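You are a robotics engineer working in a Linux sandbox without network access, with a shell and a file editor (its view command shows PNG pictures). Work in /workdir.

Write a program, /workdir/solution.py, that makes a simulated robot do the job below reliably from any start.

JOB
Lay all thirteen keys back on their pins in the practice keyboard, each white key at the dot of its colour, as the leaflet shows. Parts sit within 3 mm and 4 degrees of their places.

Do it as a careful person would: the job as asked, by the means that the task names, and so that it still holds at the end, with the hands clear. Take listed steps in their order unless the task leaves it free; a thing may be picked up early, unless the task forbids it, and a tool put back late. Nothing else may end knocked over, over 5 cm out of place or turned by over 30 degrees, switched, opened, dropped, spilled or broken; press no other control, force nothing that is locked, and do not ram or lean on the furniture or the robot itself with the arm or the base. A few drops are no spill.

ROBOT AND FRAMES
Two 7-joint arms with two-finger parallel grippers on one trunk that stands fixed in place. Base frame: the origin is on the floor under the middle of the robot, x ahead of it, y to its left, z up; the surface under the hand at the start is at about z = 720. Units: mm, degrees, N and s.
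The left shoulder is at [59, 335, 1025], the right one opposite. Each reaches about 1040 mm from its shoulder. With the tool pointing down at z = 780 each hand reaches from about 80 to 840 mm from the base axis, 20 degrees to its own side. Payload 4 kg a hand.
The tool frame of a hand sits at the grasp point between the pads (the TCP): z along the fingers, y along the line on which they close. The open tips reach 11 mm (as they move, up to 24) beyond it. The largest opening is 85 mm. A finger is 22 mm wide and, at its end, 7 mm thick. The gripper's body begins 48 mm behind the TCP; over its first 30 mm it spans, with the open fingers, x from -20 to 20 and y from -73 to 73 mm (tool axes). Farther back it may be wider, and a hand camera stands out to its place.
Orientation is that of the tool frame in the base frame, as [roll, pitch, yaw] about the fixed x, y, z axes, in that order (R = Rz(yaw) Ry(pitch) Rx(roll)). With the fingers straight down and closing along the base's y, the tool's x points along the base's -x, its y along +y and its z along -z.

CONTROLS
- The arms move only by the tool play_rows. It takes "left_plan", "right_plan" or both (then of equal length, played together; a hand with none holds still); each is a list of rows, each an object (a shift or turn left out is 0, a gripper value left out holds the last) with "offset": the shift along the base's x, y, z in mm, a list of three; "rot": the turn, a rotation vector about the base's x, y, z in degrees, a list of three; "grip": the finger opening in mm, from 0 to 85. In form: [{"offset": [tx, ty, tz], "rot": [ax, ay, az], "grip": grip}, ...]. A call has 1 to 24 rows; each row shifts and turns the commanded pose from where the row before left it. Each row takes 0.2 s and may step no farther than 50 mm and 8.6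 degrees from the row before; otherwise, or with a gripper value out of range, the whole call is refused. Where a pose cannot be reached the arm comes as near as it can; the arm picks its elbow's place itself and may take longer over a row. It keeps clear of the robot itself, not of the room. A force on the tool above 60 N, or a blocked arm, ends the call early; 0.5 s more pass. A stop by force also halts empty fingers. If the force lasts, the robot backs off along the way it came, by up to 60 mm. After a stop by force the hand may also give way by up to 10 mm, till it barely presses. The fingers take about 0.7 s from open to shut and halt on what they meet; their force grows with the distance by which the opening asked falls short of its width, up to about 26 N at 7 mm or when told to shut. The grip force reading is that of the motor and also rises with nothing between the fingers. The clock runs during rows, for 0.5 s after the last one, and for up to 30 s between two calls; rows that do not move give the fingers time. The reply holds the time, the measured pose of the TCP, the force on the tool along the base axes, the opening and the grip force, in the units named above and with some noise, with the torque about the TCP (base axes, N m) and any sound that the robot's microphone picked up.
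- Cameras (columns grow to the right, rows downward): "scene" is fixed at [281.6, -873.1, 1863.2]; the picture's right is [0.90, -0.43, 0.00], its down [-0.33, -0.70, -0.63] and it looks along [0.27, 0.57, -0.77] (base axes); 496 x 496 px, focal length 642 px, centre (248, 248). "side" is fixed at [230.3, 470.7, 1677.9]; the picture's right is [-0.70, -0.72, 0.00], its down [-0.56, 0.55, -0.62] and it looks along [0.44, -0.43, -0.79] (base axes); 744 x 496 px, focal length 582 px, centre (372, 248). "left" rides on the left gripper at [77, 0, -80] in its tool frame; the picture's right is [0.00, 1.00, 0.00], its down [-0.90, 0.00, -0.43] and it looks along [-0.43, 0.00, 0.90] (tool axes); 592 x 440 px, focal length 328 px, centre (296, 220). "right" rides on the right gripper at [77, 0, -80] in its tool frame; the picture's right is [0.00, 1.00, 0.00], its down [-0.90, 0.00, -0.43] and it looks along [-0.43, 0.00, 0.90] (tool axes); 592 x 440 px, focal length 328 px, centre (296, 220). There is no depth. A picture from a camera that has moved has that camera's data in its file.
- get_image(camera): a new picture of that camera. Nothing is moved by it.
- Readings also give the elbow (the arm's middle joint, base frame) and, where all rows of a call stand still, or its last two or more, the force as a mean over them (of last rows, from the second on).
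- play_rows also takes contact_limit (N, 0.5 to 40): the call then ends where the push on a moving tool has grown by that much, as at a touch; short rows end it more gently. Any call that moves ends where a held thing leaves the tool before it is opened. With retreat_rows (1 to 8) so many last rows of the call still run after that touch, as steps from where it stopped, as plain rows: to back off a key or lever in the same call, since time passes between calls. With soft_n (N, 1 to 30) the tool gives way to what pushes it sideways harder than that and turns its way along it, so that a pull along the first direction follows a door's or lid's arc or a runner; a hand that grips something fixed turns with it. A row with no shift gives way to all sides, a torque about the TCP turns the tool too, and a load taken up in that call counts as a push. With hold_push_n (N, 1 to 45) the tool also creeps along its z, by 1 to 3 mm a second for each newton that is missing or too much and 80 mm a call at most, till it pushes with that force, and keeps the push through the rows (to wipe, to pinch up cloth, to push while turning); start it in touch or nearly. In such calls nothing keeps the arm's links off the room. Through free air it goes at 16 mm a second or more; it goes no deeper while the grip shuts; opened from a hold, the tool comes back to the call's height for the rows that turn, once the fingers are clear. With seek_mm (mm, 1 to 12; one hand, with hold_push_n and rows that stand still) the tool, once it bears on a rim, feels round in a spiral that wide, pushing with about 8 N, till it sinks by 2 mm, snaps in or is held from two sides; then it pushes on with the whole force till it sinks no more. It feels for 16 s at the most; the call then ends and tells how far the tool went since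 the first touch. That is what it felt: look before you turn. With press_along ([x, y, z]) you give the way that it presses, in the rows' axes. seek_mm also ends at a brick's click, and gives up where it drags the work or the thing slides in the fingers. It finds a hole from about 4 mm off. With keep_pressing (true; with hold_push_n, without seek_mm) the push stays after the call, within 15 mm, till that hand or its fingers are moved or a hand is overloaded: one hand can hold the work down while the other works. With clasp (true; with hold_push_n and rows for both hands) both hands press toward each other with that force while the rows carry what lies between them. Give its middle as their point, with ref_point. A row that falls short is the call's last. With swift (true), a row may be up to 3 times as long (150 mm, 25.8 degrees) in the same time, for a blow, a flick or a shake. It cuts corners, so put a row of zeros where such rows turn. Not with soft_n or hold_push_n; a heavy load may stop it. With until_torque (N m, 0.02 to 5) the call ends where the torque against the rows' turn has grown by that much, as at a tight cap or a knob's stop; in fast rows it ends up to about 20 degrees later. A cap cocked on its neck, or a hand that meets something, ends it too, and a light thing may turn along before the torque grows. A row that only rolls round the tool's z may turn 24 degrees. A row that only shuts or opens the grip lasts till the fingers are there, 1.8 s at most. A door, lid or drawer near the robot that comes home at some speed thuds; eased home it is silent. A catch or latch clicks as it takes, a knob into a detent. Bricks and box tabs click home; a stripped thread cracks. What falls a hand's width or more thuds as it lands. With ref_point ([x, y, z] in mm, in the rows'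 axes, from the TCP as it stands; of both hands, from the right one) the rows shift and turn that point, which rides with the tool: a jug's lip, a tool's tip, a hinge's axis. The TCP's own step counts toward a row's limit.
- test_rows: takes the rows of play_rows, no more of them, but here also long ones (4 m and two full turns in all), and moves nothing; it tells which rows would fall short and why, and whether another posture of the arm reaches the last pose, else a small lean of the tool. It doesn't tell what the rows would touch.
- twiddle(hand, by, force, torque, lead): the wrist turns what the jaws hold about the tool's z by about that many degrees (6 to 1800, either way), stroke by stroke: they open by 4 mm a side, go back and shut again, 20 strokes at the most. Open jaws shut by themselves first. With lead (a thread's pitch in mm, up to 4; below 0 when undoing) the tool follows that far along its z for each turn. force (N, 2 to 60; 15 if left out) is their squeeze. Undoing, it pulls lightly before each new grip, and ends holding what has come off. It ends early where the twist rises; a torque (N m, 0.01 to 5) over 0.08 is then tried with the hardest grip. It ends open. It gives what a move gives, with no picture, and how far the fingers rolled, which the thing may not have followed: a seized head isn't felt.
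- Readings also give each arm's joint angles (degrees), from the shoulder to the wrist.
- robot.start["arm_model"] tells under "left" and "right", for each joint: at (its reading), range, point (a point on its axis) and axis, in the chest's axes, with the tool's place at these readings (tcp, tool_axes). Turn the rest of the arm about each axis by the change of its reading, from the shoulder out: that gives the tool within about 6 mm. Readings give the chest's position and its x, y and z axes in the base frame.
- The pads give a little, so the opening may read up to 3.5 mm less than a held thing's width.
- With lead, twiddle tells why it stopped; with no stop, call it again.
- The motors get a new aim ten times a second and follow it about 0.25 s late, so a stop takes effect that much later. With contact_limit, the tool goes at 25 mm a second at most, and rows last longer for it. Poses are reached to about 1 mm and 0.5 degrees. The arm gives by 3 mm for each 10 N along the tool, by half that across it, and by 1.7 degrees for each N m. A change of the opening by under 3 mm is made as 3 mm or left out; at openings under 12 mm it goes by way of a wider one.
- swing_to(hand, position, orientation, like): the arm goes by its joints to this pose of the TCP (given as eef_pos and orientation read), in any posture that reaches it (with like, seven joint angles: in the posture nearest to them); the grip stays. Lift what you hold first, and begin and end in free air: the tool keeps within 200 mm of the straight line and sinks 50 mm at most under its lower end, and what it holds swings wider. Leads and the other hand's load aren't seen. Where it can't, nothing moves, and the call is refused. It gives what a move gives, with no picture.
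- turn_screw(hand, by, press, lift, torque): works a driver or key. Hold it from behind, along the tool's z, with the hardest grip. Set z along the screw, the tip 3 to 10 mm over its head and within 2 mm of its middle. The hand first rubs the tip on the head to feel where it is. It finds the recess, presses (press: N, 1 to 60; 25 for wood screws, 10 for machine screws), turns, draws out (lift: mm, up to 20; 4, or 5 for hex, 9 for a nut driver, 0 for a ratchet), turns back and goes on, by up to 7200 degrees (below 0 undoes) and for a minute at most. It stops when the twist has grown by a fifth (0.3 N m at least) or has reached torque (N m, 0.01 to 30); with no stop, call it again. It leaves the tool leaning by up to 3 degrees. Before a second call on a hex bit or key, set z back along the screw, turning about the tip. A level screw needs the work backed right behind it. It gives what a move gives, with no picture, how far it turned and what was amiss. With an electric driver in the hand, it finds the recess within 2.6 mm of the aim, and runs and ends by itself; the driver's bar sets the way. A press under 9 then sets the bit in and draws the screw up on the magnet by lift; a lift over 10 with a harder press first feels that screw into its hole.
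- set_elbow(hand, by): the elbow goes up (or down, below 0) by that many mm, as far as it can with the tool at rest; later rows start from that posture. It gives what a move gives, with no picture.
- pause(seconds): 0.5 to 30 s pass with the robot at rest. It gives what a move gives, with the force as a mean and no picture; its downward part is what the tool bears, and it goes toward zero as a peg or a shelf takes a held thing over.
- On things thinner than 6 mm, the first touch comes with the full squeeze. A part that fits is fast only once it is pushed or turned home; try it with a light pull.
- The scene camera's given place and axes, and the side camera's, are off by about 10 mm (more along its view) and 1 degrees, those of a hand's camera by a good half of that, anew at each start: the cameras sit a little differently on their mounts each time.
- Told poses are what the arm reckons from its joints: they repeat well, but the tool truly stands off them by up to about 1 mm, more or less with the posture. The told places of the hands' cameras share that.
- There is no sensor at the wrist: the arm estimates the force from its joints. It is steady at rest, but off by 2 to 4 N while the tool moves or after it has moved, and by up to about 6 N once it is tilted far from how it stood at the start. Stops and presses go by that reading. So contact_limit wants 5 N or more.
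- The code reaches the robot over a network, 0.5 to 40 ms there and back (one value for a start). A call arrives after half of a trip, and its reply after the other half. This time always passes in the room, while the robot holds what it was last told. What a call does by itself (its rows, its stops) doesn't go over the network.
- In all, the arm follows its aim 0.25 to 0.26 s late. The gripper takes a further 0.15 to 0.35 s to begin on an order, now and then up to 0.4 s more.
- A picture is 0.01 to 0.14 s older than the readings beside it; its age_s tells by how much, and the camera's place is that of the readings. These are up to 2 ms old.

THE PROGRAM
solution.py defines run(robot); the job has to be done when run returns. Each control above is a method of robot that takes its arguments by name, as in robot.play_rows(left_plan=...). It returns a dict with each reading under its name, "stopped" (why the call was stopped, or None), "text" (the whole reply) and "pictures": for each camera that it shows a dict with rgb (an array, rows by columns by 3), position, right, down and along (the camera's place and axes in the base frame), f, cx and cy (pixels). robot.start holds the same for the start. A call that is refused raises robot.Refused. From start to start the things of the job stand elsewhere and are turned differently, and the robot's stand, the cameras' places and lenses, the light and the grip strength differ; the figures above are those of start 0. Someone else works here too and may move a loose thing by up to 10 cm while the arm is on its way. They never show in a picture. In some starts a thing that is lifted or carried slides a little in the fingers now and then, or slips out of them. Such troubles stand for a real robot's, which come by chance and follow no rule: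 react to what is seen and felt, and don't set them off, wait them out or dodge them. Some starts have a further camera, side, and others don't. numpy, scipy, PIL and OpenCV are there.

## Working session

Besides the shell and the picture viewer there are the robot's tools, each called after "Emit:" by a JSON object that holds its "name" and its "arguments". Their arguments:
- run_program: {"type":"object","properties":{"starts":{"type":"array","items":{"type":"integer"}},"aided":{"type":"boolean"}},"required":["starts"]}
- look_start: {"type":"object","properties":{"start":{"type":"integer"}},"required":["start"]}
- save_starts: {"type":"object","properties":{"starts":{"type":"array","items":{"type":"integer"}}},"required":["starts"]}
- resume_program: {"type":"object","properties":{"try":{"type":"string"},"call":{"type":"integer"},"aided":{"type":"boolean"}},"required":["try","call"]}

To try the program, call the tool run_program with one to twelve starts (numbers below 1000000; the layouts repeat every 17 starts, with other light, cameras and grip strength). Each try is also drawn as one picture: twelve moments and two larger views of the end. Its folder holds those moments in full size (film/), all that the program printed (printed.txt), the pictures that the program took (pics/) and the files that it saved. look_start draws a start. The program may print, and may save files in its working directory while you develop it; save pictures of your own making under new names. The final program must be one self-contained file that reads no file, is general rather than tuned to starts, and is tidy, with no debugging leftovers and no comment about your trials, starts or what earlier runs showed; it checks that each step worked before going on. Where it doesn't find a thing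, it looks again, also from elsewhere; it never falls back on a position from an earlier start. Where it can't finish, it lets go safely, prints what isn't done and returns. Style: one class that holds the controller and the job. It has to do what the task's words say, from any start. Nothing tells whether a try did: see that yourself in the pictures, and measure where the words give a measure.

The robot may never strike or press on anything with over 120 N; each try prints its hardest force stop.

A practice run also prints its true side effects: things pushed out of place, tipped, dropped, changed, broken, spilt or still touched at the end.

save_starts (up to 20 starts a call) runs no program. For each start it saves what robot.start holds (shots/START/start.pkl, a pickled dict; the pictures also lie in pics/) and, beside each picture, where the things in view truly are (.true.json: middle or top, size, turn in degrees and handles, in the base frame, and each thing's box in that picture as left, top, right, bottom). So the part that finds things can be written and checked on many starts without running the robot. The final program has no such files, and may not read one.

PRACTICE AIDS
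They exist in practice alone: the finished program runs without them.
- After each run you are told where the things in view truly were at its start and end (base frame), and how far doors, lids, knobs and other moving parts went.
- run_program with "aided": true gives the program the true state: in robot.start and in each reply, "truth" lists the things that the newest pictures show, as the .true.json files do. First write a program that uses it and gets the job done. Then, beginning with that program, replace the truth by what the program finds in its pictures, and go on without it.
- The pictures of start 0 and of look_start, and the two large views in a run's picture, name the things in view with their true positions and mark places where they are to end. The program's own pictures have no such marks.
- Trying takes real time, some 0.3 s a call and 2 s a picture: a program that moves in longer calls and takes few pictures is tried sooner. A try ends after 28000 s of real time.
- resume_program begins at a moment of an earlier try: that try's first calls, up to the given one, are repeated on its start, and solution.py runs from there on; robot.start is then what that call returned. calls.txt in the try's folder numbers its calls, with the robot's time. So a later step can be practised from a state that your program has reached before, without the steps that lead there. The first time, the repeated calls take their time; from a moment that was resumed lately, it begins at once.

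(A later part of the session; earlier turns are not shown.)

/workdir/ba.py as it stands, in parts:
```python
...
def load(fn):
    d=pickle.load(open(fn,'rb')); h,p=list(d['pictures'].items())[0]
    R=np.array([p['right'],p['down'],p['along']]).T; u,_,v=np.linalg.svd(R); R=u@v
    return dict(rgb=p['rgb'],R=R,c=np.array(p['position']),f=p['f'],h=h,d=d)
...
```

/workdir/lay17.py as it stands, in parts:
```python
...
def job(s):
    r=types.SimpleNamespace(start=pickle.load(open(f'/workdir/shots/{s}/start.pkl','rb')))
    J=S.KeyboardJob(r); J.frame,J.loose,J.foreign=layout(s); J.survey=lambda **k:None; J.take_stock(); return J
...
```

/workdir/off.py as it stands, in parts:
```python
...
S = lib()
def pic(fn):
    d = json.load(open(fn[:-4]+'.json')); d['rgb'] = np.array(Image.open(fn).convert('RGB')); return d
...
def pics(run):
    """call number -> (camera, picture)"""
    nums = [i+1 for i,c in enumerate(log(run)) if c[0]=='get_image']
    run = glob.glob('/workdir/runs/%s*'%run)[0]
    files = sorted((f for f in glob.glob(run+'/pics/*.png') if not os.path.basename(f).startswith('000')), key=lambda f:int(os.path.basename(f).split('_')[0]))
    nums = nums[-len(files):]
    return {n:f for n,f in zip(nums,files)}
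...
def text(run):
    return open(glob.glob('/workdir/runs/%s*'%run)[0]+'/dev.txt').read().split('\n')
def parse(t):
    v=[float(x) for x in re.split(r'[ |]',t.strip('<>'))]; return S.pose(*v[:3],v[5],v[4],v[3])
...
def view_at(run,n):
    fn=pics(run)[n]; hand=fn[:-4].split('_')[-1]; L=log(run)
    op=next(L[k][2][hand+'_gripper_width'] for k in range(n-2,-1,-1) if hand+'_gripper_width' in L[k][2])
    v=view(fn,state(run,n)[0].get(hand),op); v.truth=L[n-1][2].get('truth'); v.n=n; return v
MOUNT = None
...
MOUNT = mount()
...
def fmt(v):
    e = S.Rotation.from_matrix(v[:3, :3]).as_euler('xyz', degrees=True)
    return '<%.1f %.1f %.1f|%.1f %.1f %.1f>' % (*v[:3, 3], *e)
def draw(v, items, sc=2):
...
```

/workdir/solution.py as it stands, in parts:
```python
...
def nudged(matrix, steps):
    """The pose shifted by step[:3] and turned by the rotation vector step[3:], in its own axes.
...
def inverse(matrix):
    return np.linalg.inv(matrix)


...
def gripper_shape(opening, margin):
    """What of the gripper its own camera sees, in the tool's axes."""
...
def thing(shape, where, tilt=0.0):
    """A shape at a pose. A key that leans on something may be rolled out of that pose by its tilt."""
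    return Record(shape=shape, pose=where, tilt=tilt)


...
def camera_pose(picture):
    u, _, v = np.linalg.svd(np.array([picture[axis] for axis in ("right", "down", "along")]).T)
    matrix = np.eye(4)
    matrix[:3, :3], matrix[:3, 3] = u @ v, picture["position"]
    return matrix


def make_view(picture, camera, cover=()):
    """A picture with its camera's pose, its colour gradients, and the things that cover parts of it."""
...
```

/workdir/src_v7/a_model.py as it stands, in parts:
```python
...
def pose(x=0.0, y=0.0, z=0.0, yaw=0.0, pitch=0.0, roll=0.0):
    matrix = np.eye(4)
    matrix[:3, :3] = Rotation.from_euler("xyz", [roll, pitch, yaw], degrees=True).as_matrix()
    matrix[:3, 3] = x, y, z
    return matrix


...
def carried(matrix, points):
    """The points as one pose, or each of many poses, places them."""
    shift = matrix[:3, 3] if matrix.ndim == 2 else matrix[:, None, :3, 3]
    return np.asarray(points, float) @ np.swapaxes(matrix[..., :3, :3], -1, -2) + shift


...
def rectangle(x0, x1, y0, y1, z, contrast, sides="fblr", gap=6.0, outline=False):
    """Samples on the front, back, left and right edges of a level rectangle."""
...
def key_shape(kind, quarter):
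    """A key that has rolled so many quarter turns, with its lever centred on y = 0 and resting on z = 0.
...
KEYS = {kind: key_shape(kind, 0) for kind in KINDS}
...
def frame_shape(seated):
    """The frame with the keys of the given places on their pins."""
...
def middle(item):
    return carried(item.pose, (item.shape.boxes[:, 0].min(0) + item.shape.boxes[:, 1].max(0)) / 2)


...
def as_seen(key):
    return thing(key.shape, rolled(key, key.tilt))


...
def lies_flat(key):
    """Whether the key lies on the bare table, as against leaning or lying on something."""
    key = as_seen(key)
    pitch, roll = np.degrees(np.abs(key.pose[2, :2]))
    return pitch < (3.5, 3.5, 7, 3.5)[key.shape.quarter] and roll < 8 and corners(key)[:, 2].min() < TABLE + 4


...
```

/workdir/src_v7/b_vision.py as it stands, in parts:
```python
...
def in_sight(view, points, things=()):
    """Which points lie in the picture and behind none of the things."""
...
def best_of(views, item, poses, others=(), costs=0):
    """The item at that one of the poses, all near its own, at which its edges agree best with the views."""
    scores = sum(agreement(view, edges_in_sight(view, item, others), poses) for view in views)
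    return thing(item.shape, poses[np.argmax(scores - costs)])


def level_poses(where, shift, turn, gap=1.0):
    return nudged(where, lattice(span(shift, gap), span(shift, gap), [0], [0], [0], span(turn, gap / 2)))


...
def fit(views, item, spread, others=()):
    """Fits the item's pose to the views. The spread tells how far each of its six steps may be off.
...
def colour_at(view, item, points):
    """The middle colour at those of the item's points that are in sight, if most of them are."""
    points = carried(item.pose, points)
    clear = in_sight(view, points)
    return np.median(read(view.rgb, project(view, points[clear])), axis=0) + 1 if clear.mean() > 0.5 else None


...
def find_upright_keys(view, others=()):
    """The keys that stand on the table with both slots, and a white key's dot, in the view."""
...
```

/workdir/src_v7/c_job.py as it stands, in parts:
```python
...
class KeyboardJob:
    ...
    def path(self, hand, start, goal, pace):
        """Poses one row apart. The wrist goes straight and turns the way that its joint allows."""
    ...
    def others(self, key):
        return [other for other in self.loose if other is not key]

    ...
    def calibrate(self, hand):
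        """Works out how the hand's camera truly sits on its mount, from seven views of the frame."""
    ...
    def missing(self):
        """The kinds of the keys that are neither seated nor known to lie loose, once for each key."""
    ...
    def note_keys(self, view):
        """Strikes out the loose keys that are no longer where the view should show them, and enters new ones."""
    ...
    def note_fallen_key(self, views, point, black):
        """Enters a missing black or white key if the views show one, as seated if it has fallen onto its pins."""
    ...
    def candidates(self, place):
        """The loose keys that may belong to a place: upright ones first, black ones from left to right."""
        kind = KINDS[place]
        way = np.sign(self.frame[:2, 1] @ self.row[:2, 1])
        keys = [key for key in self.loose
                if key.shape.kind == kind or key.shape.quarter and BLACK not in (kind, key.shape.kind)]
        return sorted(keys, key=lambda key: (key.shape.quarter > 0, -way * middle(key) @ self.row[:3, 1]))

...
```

View /workdir/tmp/end.png

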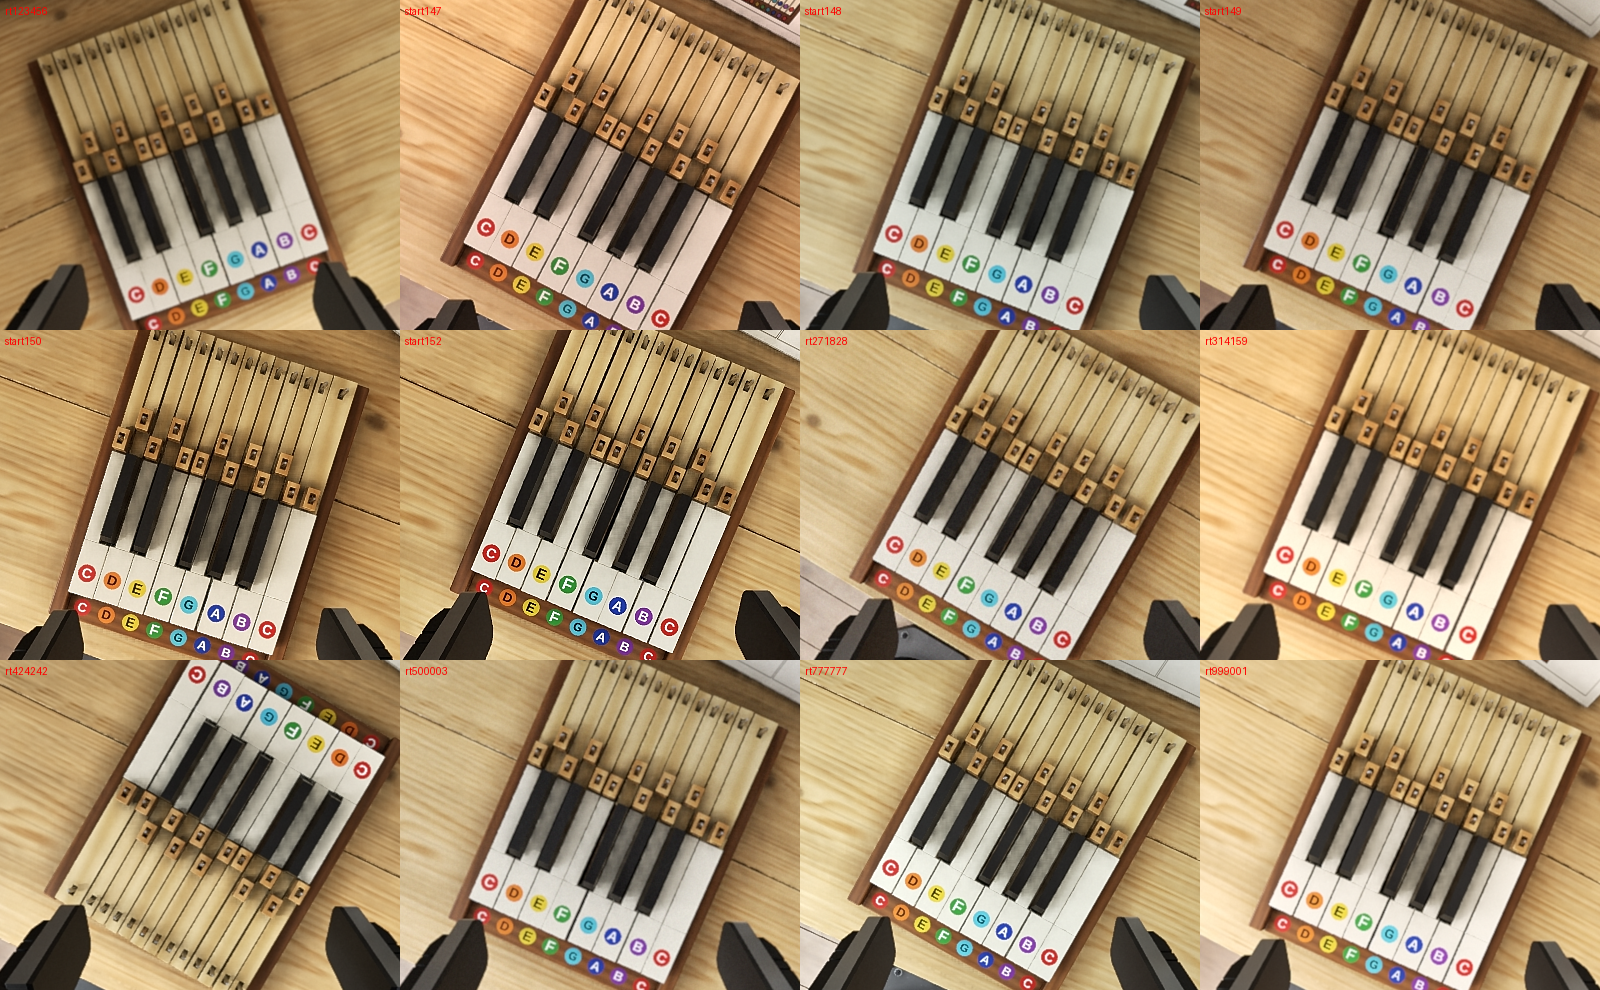

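View /workdir/runs/021_start314159/film.png

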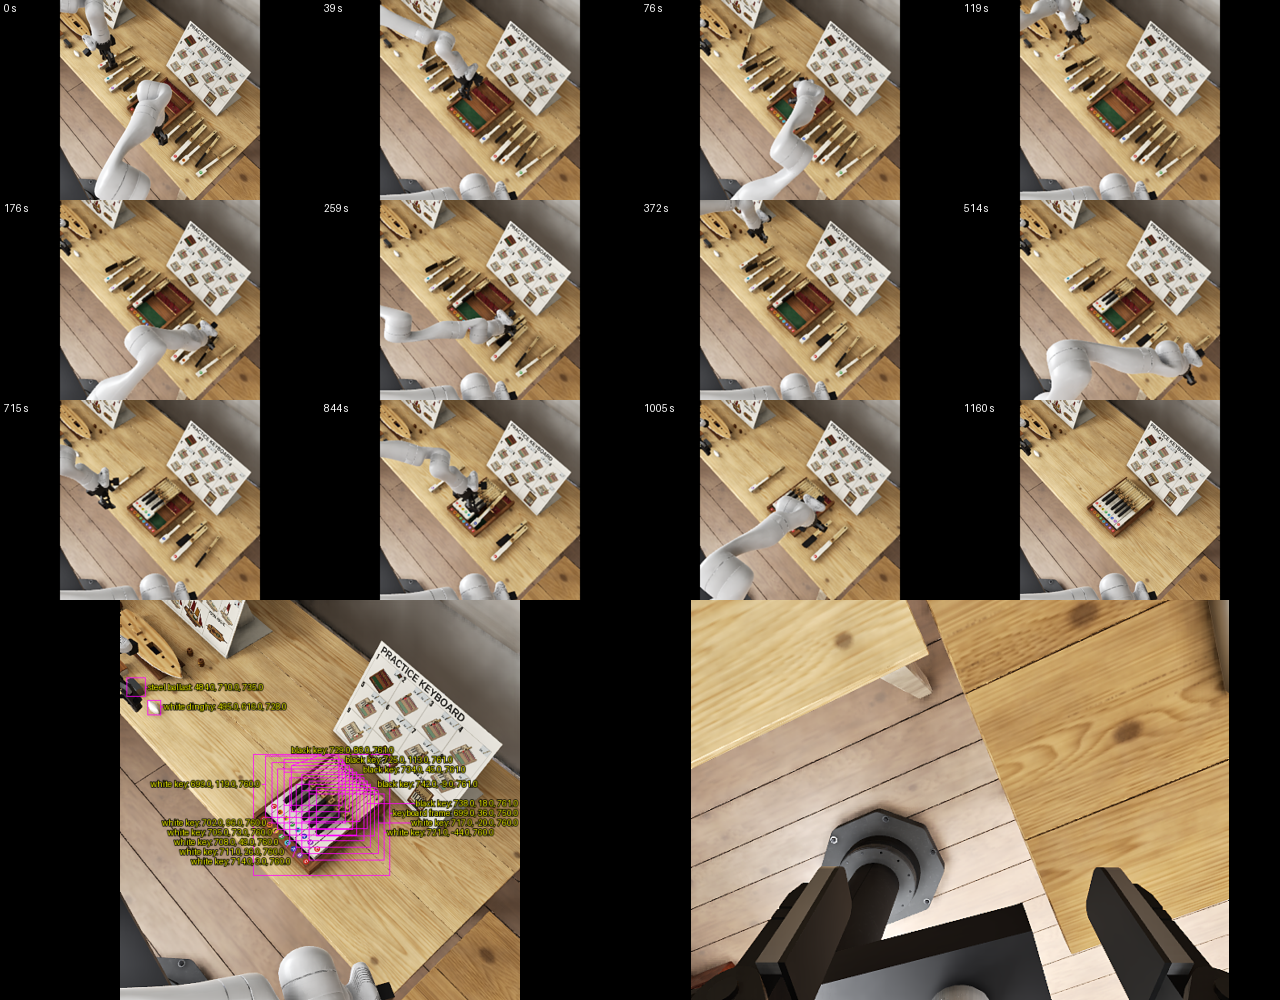

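```bash
cd /workdir && cat > mont3.py <<'EOF'
import sys,glob,os
from PIL import Image, ImageDraw
r=glob.glob('runs/%s*'%sys.argv[1])[0]; t0,t1=map(float,sys.argv[2:4]); step=int(sys.argv[4]) if len(sys.argv)>4 else 1
calls=[l.split() for l in open(r+'/calls.txt') if 'get_image' in l]
fs=[f for f in sorted(glob.glob(r+'/pics/*.png'),key=lambda f:int(os.path.basename(f).split('_')[0])) if not os.path.basename(f).startswith('000')]
calls=calls[-len(fs):]
sel=[(c,f) for c,f in zip(calls,fs) if t0<=float(c[1])<=t1][::step]
n=6; W,H=296,220
im=Image.new('RGB',(W*n,H*((len(sel)+n-1)//n)))
for i,(c,f) in enumerate(sel):
    p=Image.open(f).convert('RGB').resize((W,H),Image.LANCZOS); d=ImageDraw.Draw(p); d.rectangle((0,0,150,13),fill=(0,0,0)); d.text((2,1),'#%s t%s %s'%(c[0],c[1],os.path.basename(f)[:-4]),fill=(255,255,0))
    im.paste(p,(W*(i%n),H*(i//n)))
im.save('tmp/m.png'); print(len(sel))
EOF
python3 mont3.py 021_start314159 165 470 2; cp tmp/m.png tmp/m1.png; python3 mont3.py 021_start314159 560 1080 2
```

```text
28
45
```

View /workdir/tmp/m1.png

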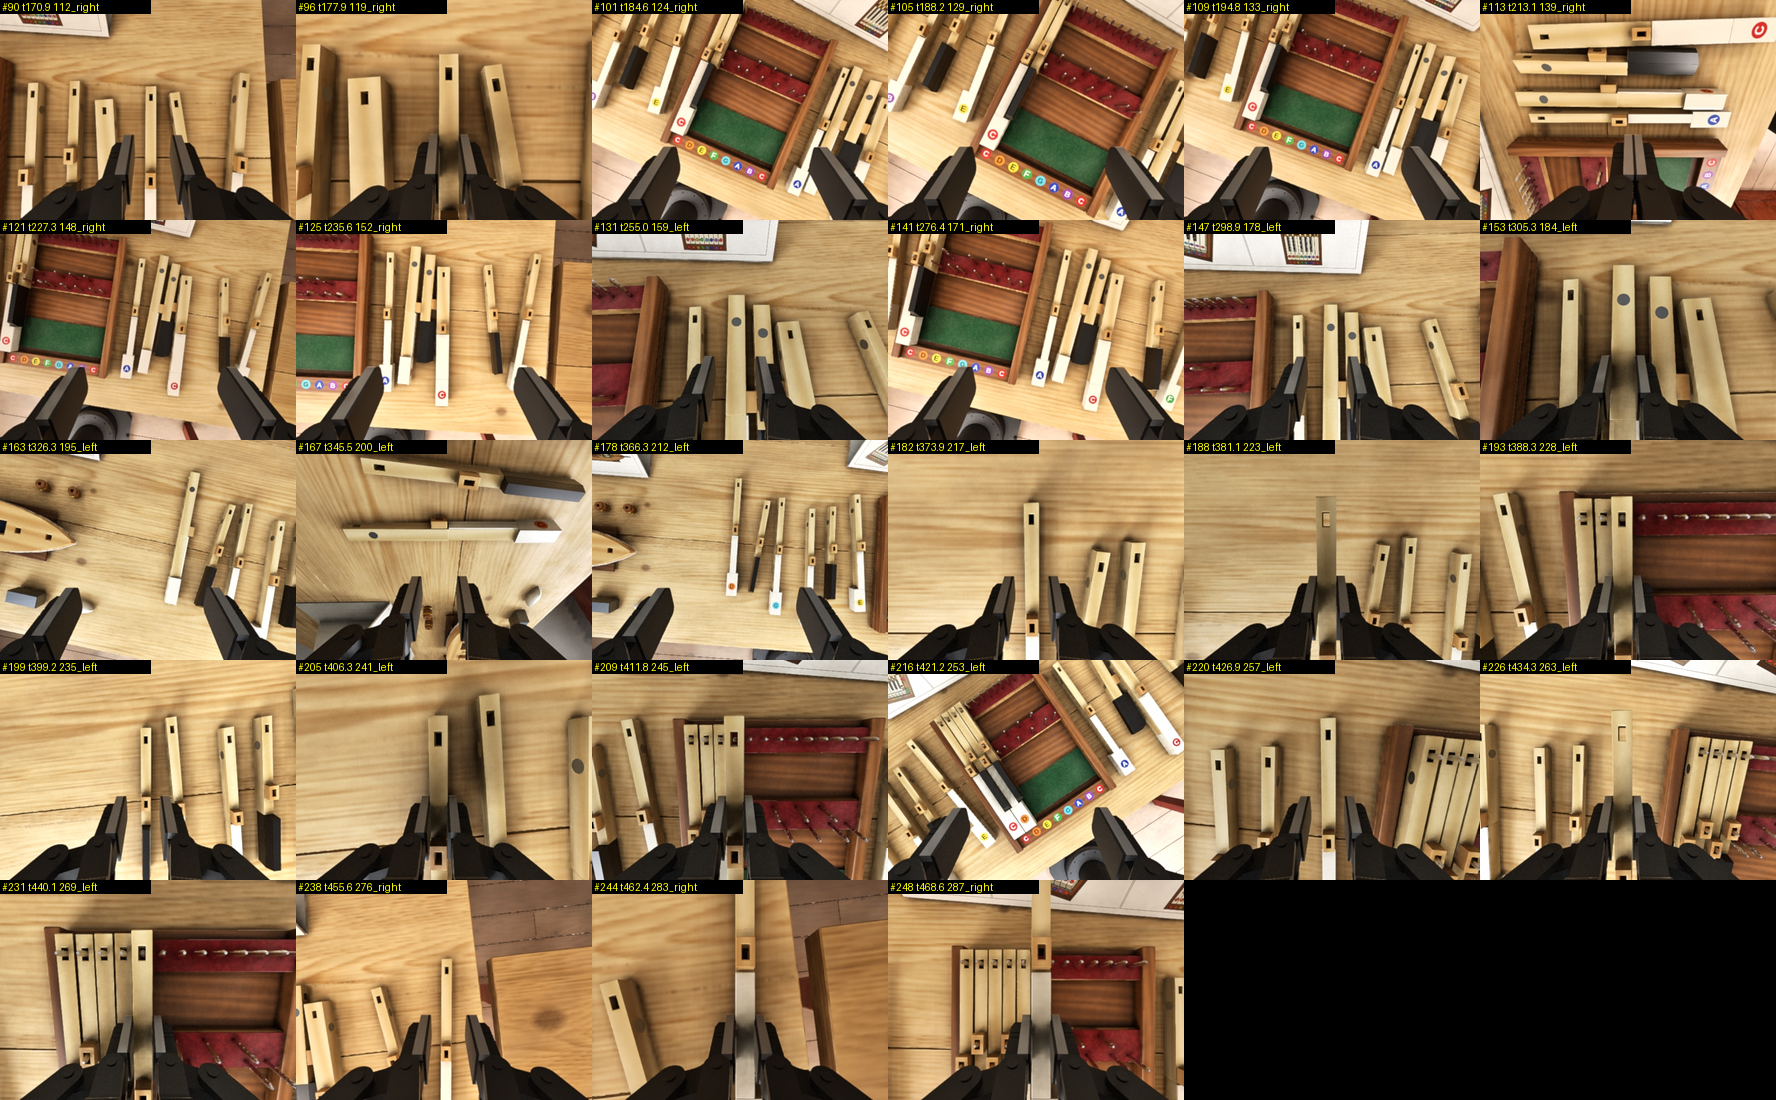

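View /workdir/tmp/m.png

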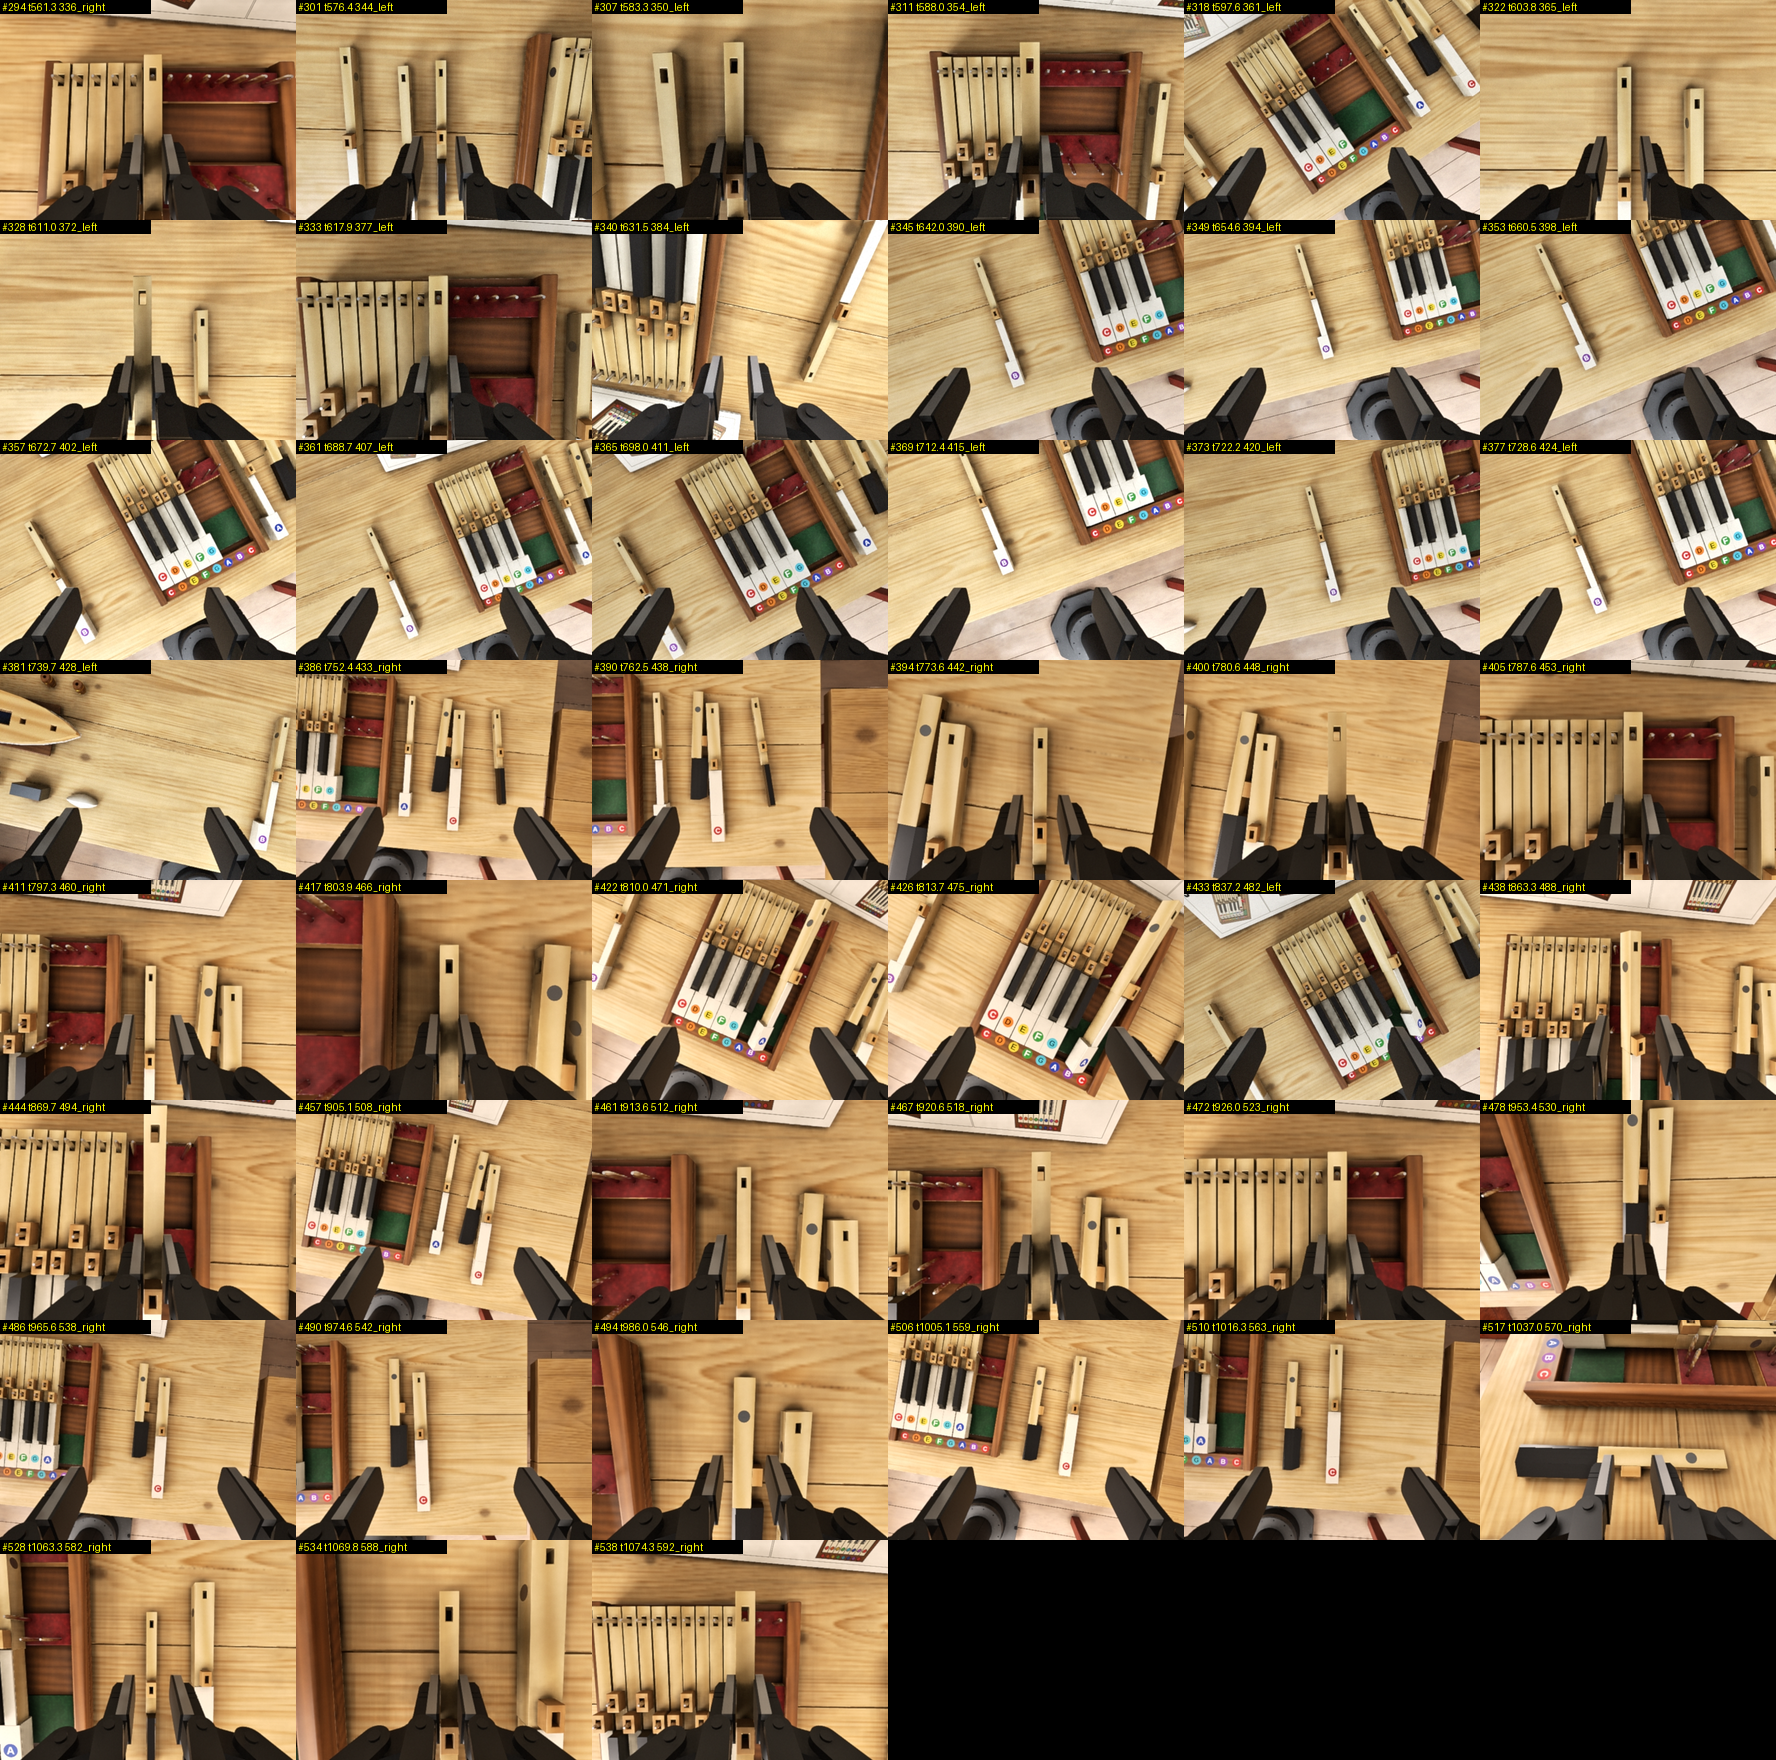

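```bash
cd /workdir && python3 mont3.py 021_start314159 452 566 1; cmp solution.py runs/021_start147/solution.py && cmp solution.py runs/020_start136/solution.py && echo same; grep -nE "open\(|pickle|truth|EXTRA|inject|print\(|^class |^import|^from" solution.py; grep -n "#" solution.py | grep -v '"#"\|NOTES =' | cut -c1-150; cat runs/02[01]_start*/printed.txt | grep -c slipped; grep -l slipped runs/02[01]_start*/printed.txt
```

```text
22
same
7:from functools import cache, partial
8:from itertools import product
9:from types import SimpleNamespace as Record
11:import cv2
12:import numpy as np
13:from scipy import ndimage, optimize, spatial
14:from scipy.spatial.transform import Rotation
830:class KeyboardJob:
1399:            print(f"The {arm.held.shape.kind} key has slipped out of the fingers.")
1660:            print(f"The robot refused a move: {refusal}")
1667:            print(f"Not laid on their pins: {left}" if left else "All thirteen keys sit on their pins.")
16:# ---------------------------------------------------------------- the keyboard
28:GUIDE_X = 122.5                      # the row of guide pins on the back rail
32:# Colour differences (inside less outside) by which edges are told.
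37:# ---------------------------------------------------------------- the robot
41:FINGER_TIP = 23.5                    # beyond the TCP, with the jaws nearly shut
124:# ---------------------------------------------------------------- shapes
125:# A shape has boxes (which hide things and stand in the way) and samples of its edges. A sample
126:# is a point, the way into the face it bounds, the colour difference across it, and whether it
127:# counts only where the edge is an outline against what lies behind.
378:    if shape.quarter == 2:           # on its button, it may rest on either end
383:# ---------------------------------------------------------------- pictures
554:    if kind == BLACK:                # a shadow on wood is as dark as ebony, but browner
735:# ---------------------------------------------------------------- grasps
828:# ---------------------------------------------------------------- the job
833:    CARRY = PIN_TOP + 22             # a carried key's underside above the table
834:    HOVER = PIN_TOP + 8              # the same, right over its pins
835:    FULL_REACH = 724                 # from the shoulder to the wrist
836:    TOUCH, TUG = 8, 6                # N: the push that ends a lowering, the pull that ends a lift
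842:        self.frame = None            # the frame's pose
843:        self.row = None              # axes along the row in which the frame and the keys lie
844:        self.border = None           # lines round the part of the table that they first took up
845:        self.seated = ()             # places whose keys sit on their pins
846:        self.loose = []              # the other keys, as last seen
847:        self.origin = None           # where the key in hand was taken from
848:        self.trail = None            # where the key that was last handled should be
849:        self.lost = 0                # how many keys a whole survey did not find
850:        self.failures = 0            # since the last key was seated; a detour counts as part of one
855:    # ------------------------------------------------------------ the arms
1018:    # ------------------------------------------------------------ looking
1114:        values = np.zeros(9)                 # six steps of the camera, then the frame's shift and turn
1239:    # ------------------------------------------------------------ planning
1344:        if key.shape.quarter % 2 == 0:       # on a narrow face, a key that is drawn sideways only rocks
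1393:    # ------------------------------------------------------------ handling a key
1476:        # One view tells the depth and the pitch too roughly to steer by.
1535:        # Ebony against the frame's dark floor shows no outline, so only the other edges are judged.
1601:    # ------------------------------------------------------------ the whole job
10
runs/020_start137/printed.txt
runs/020_start142/printed.txt
runs/020_start145/printed.txt
runs/021_start148/printed.txt
runs/021_start314159/printed.txt
```

View /workdir/tmp/m.png

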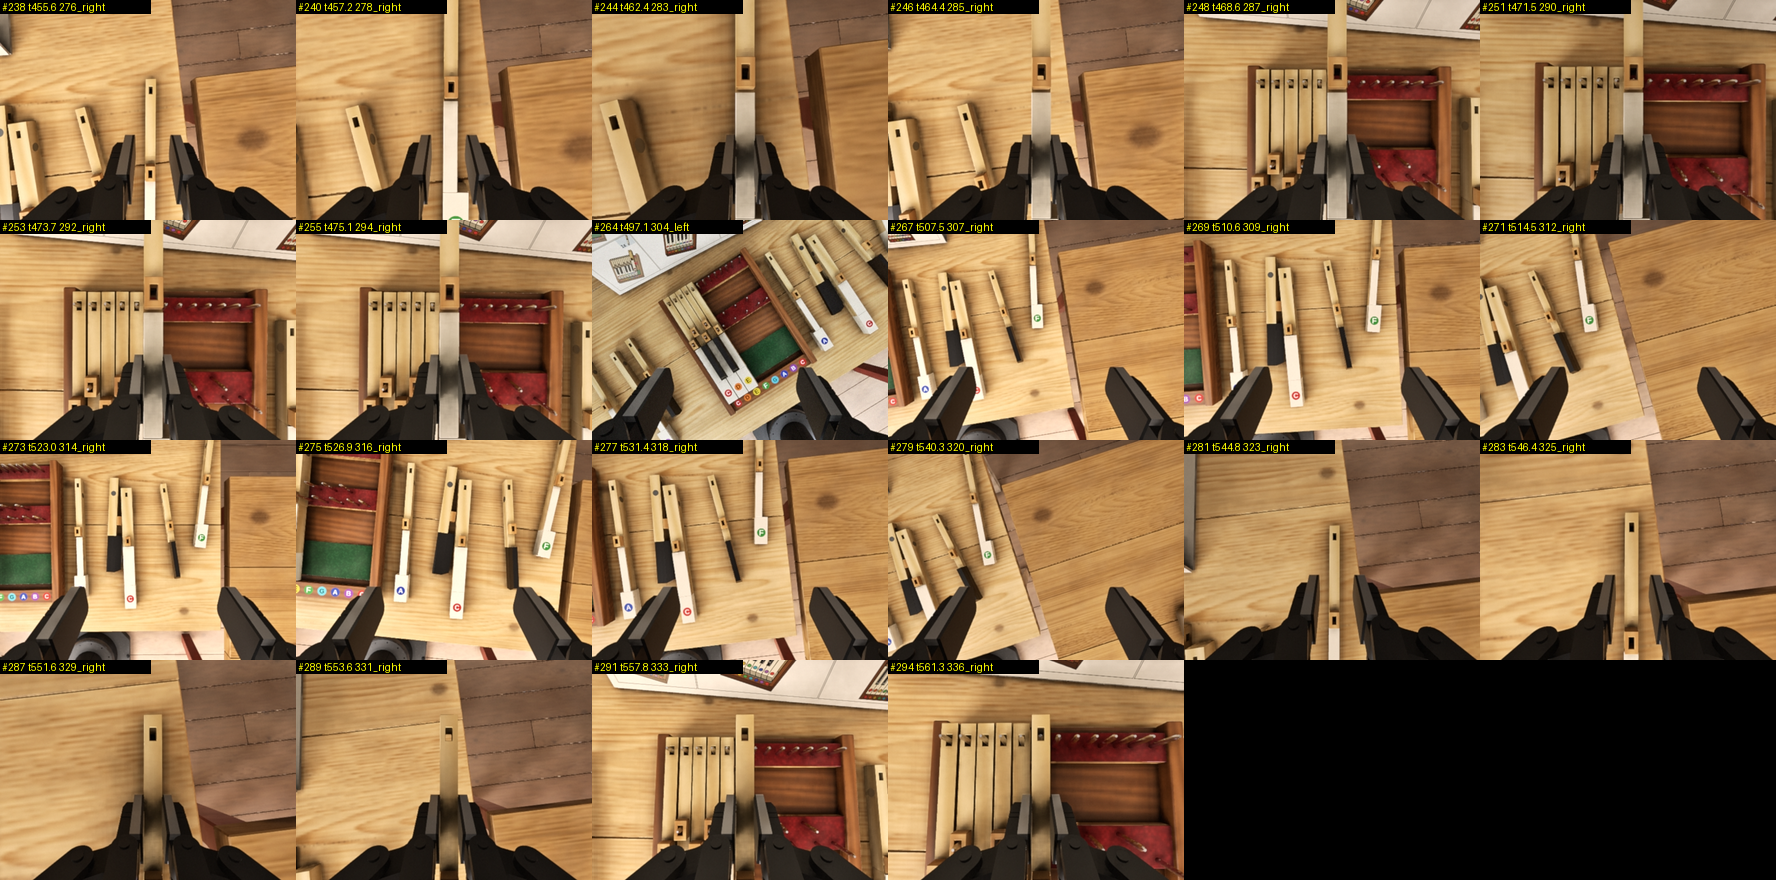

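```bash
cd /workdir && cp solution.py solution_v7_24of24.py && cat > fin.py <<'EOF'
"""offline helpers for runs of the final build (no log)"""
from off import *
def fpics(run):
    r=glob.glob('/workdir/runs/%s*'%run)[0]
    calls=[l.split() for l in open(r+'/calls.txt') if 'get_image' in l]
    fs=[f for f in sorted(glob.glob(r+'/pics/*.png'),key=lambda f:int(os.path.basename(f).split('_')[0])) if not os.path.basename(f).startswith('000')]
    return {int(c[0]):f for c,f in zip(calls[-len(fs):],fs)}
def fview(fn,err=None,opening=85):
    p=pic(fn); told=S.camera_pose(p); tool=told@S.inverse(MOUNT)
    v=S.make_view(p,told if err is None else S.nudged(told,np.array(err,float)),[S.thing(S.gripper_shape(opening,8 if err is None else 1.5),tool)])
    v.tool=tool; v.told=told; v.raw=p['rgb']; return v
EOF
cat > tmp/t60.py <<'EOF'
import sys; sys.path.insert(0,'/workdir')
from fin import *
P=fpics('021_start314159')
print([(n,os.path.basename(f)[4:-4],np.round(pic(f)['position'])[:3].astype(int).tolist()) for n,f in P.items() if n<130])
EOF
python3 tmp/t60.py
```

```text
[(5, 'scene', [259, -537, 2004]), (6, 'side', [333, 578, 1718]), (8, 'left', [676, 39, 1101]), (10, 'left', [697, 41, 1010]), (12, 'left', [697, 42, 955]), (14, 'left', [626, 74, 935]), (19, 'left', [695, 43, 955]), (21, 'left', [753, 16, 955]), (23, 'left', [713, -77, 1030]), (25, 'left', [682, 161, 1030]), (27, 'left', [632, 274, 1090]), (29, 'left', [607, 452, 1090]), (32, 'right', [700, 38, 1010]), (34, 'right', [698, 38, 955]), (36, 'right', [631, -2, 936]), (38, 'right', [699, 36, 955]), (40, 'right', [736, 57, 956]), (42, 'right', [716, -82, 1031]), (44, 'right', [685, 156, 1030]), (46, 'right', [694, -192, 1091]), (48, 'right', [716, -353, 1090]), (51, 'left', [778, 476, 937]), (53, 'left', [777, 476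, 885]), (57, 'left', [778, 475, 846]), (59, 'left', [777, 476, 928]), (61, 'left', [800, 139, 928]), (64, 'left', [801, 138, 874]), (68, 'left', [664, 31, 1050]), (70, 'left', [718, 617, 936]), (72, 'left', [717, 617, 884]), (76, 'left', [719, 616, 844]), (78, 'left', [719, 616, 926]), (80, 'left', [797, 124, 926]), (83, 'left', [795, 122, 887]), (87, 'left', [665, 32, 1050]), (90, 'right', [796, -246, 950]), (92, 'right', [795, -246, 898]), (96, 'right', [795, -246, 858]), (98, 'right', [795, -246, 940]), (101, 'right', [666, 32, 1049]), (103, 'right', [672, -6, 1010]), (105, 'right', [659, 74, 1010]), (107, 'right', [680, -76, 1090]), (109, 'right', [654, -12, 1045]), (111, 'right', [707, -141, 1045]), (113, 'right', [724, -211, 930]), (115, 'right', [723, -211, 881]), (121, 'right', [690, -147, 1089]), (123, 'right', [671, -80, 1044]), (125, 'right', [710, -214, 1045]), (129, 'left', [754, -143, 947])]
```

```bash
cd /workdir && cat > tmp/t61.py <<'EOF'
import sys; sys.path.insert(0,'/workdir')
from fin import *
import lay17
P=fpics('021_start314159')
J=lay17.job(16); J.loose=[]
def feed(ns):
    it=iter(ns)
    def vo(hand,*a,**k):
        n=next(it); v=fview(P[n],J.arms[hand].mount_error); v.n=n; return v
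    J.view_of=vo
feed([10,12,14,19,21,23,25]); print(J.calibrate('left'),J.arms['left'].mount_error)
feed([32,34,36,38,40,42,44]); print(J.calibrate('right'),J.arms['right'].mount_error, fmt(J.frame))
err={h:J.arms[h].mount_error for h in S.HANDS}
V=lambda n,op=85: fview(P[n],err[P[n][:-4].split('_')[-1]],op)
for n in (27,29,46,48): J.note_keys(V(n))
print([(k.shape.kind,fmt(k.pose)) for k in J.loose])
pickle.dump((err,J.frame,[(k.shape.kind,k.pose) for k in J.loose]),open('tmp/s314.pkl','wb'))
for place in (0,1):
    k=J.candidates(place)[0]; J.loose=J.others(k); J.seated+=(place,)
J.loose=J.others(J.candidates(2)[0])
views=[V(n) for n in (107,109,111)]
for v in views: J.note_keys(v); print(J.missing())
f0=S.find_fallen_key
def f(*a):
    r=f0(*a); print('  ->',r and (r.shape.kind,r.shape.quarter,fmt(r.pose),round(r.merit,2),round(r.score,2),r.count)); return r
S.find_fallen_key=f
pt=np.array([712,-60,720.])
for black in (True,False):
    while J.note_fallen_key(views,pt,black): pass
ims=[draw(v,[S.as_seen(k) for k in J.loose],1) for v in views]
Image.fromarray(np.hstack(ims)).save('tmp/m.png')
EOF
python3 tmp/t61.py
```

```text
True [ 3.47 -1.63  2.25  0.53  0.12  0.09]
True [-4.12 -0.15 11.13  0.39  0.29 -0.45] <698.6 37.8 720.0|0.0 0.0 7.8>
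[('low C', '<687.2 466.0 720.0|0.0 0.0 5.6>'), ('G', '<672.0 361.2 720.0|-0.0 0.0 7.0>'), ('high C', '<710.8 -206.2 720.0|-0.0 0.0 11.5>'), ('E', '<711.2 193.2 720.0|-0.0 -0.0 13.4>'), ('black', '<680.0 403.3 720.0|0.0 -0.0 0.6>'), ('black', '<695.2 250.8 720.0|-0.0 -0.0 8.8>'), ('black', '<748.9 -156.9 720.0|0.0 -0.0 7.7>'), ('black', '<752.3 -294.6 720.0|0.0 -0.0 15.9>'), ('A', '<719.1 -109.8 720.0|0.0 -0.0 8.2>'), ('F', '<763.9 -355.3 720.0|-0.0 0.0 -0.1>'), ('D', '<733.4 -253.5 720.0|-0.0 0.0 7.0>'), ('black', '<677.3 570.3 720.0|-0.0 -0.0 48.2>'), ('B', '<661.8 289.7 720.0|0.0 0.0 9.0>')]
['D']
['D']
['D']
  -> ('D', 1, '<735.7 -132.7 722.2|-15.2 0.9 8.9>', np.float64(0.8), np.float64(0.84), np.float64(132.0))
```

View /workdir/tmp/m.png

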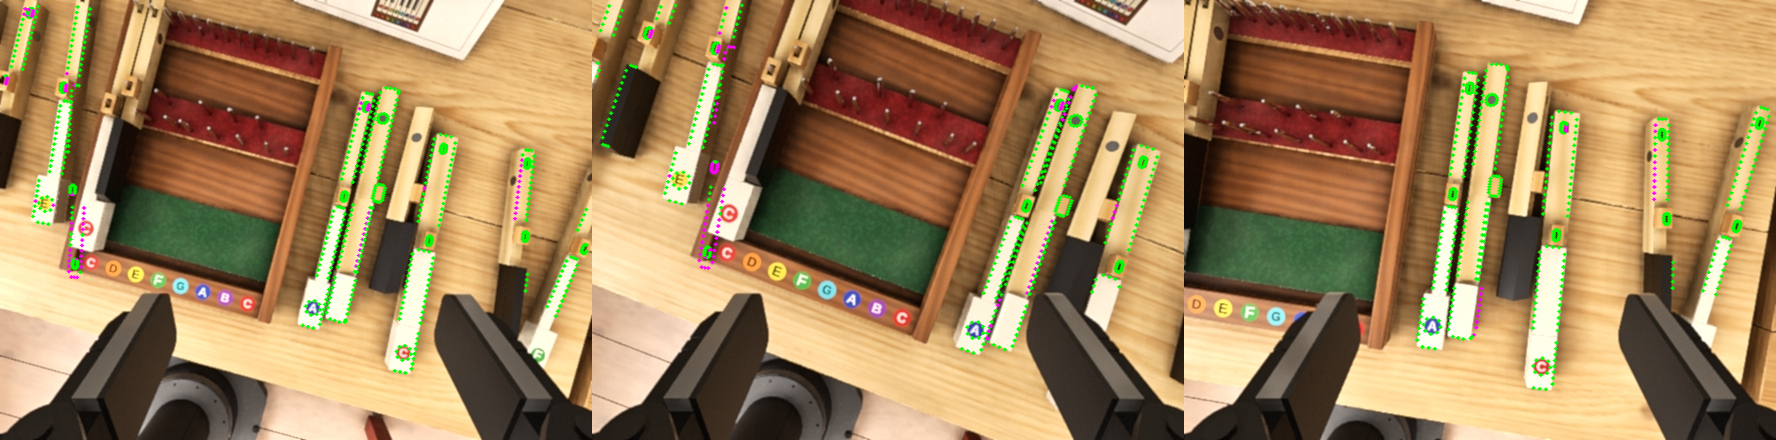

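```bash
cd /workdir && cat > tmp/t62.py <<'EOF'
import sys; sys.path.insert(0,'/workdir')
from fin import *
P=fpics('021_start314159')
err,frame,keys=pickle.load(open('tmp/s314.pkl','rb'))
V=lambda n,op=85: fview(P[n],err[P[n][:-4].split('_')[-1]],op)
kb=S.thing(S.frame_shape((0,1)),frame)
for n in (107,109,111,121,123):
    v=V(n)
    for k in S.find_upright_keys(v,[kb]):
        print(n,k.shape.kind,fmt(k.pose),'%.2f %.2f %d'%(k.score,k.share,k.count),S.in_sight(v,S.carried(k.pose,k.shape.marks),[kb]), S.carried(S.inverse(frame),S.middle(k)).round())
F=[S.thing(S.KEYS[k],p) for k,p in keys if k=='F'][0]
for n in (238,240):
    v=V(n,24)
    seen=S.fit([v],S.best_of([v],F,S.level_poses(F.pose,5,2)),S.ON_TABLE)
    sh=S.fit([v],S.thing(F.shape,seen.pose@S.pose(F.shape.guide)),S.ON_TABLE)
    print(n,fmt(seen.pose),'%.2f %d'%(seen.score,seen.count),fmt(sh.pose),'%.2f %d'%(sh.score,sh.count),S.colour_at(v,seen,seen.shape.wood),S.colour_at(v,seen,seen.shape.finish))
    F.pose=seen.pose
EOF
python3 tmp/t62.py
```

```text
107 high C <711.1 -207.1 720.0|-0.0 0.0 10.9> 1.00 0.93 115 [ True  True] [ -35. -245.   14.]
107 A <718.9 -108.9 720.0|-0.0 -0.0 8.8> 1.00 0.93 115 [ True  True] [ -14. -147.   14.]
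107 black <619.9 145.4 720.0|0.0 0.0 -160.7> 0.78 0.41 37 [False  True] [-54. 119.  16.]
109 A <719.1 -108.8 720.0|-0.0 -0.0 8.8> 1.00 0.93 115 [ True  True] [ -14. -147.   14.]
111 high C <711.2 -207.4 720.0|-0.0 -0.0 10.9> 1.00 0.93 115 [ True  True] [ -35. -245.   14.]
111 A <718.8 -108.8 720.0|0.0 -0.0 8.6> 1.00 0.93 115 [ True  True] [ -14. -147.   14.]
121 high C <711.7 -210.1 720.0|-0.0 0.0 9.9> 1.00 0.93 115 [ True  True] [ -35. -248.   14.]
121 A <719.0 -109.1 720.0|0.0 -0.0 8.7> 1.00 0.93 115 [ True  True] [ -14. -147.   14.]
121 black <753.0 -293.9 720.0|-0.0 -0.0 15.4> 0.98 0.76 69 [ True  True] [  -1. -337.   16.]
123 A <719.1 -109.2 720.0|-0.0 -0.0 8.9> 1.00 0.93 115 [ True  True] [ -14. -147.   14.]
123 high C <711.6 -209.5 720.0|-0.0 0.0 9.8> 1.00 0.85 105 [ True  True] [ -35. -247.   14.]
123 black <752.9 -293.6 720.0|0.0 0.0 15.5> 0.84 0.76 69 [ True  True] [  -1. -337.   15.]
238 <763.8 -355.2 720.0|-0.0 0.0 -0.1> 1.00 81 <860.0 -355.6 720.0|-0.0 0.0 -0.3> 0.37 120 [255.24 220.8  163.2 ] [255.7  254.44 229.  ]
240 <759.9 -357.2 720.0|-0.0 -0.0 -0.5> 0.67 69 <855.5 -357.5 720.0|-0.0 0.0 -0.1> 1.00 78 [254.55 234.93 210.67] None
```

```bash
cd /workdir && cat > tmp/t63.py <<'EOF'
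import sys; sys.path.insert(0,'/workdir')
from off import *
from multiprocessing import Pool
def one(run):
    out=[]
    P=pics(run); last=0
    for l in text(run):
        m=re.match(r'#(\d+) t\d+ next_action',l)
        if m: last=int(m.group(1))
        m=re.match(r'#(\d+) t\d+ take\((.+?)/(\d)(<.*?>).*-> True',l)
        if not m: continue
        n=int(m.group(1)); key=S.thing(S.key_shape(m.group(2),int(m.group(3))),parse(m.group(4)))
        if not S.lies_flat(key): continue
        for k in [k for k in P if last<k<=n][-3:][:2]:
            v=view_at(run,k)
            seen=S.fit([v],key,S.ON_TABLE)
            sh=S.fit([v],S.thing(key.shape,seen.pose@S.pose(key.shape.guide)),S.ON_TABLE)
            out.append((run,k,key.shape.kind,key.shape.quarter,round(seen.score,2),seen.count,round(sh.score,2),sh.count))
    return out
runs=[os.path.basename(r) for r in sorted(glob.glob('runs/01[789]_*'))]
with Pool(6) as p: R=sum(p.map(one,runs),[])
R=[r for r in R if r[5]>=15]
print(len(R))
for q in (False,True):
    X=[r for r in R if (r[3]>0)==q]
    print('fallen' if q else 'upright',len(X),np.percentile([r[4] for r in X],[0,1,5,50]))
    for r in sorted(X,key=lambda r:r[4]-r[6])[:6]: print('  ',*r)
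EOF
OMP_NUM_THREADS=1 timeout 560 python3 tmp/t63.py
```

```text
1108
upright 958 [0.87 0.97 0.98 1.  ]
   017_start92 579 high C 0 0.98 120.0 0.7 83.0
   017_start99 67 low C 0 1.0 75.0 0.72 46.0
   019_start130 268 E 0 1.0 91.0 0.72 69.0
   017_start97 63 low C 0 1.0 86.0 0.7 40.0
   018_start109 68 low C 0 0.99 95.0 0.69 67.0
   017_start92 581 high C 0 1.0 87.0 0.68 81.0
fallen 150 [0.32 0.46 0.67 0.88]
   019_start125 117 D 3 0.46 89.0 0.25 19.0
   018_start110 407 black 1 0.67 33.0 0.43 24.0
   019_start125 119 D 3 0.32 74.0 0.0 10.0
   019_start130 583 black 1 0.47 30.0 0.09 20.0
   017_start85 643 black 3 0.65 44.0 0.26 55.0
   019_start130 440 G 1 0.99 89.0 0.58 23.0
```

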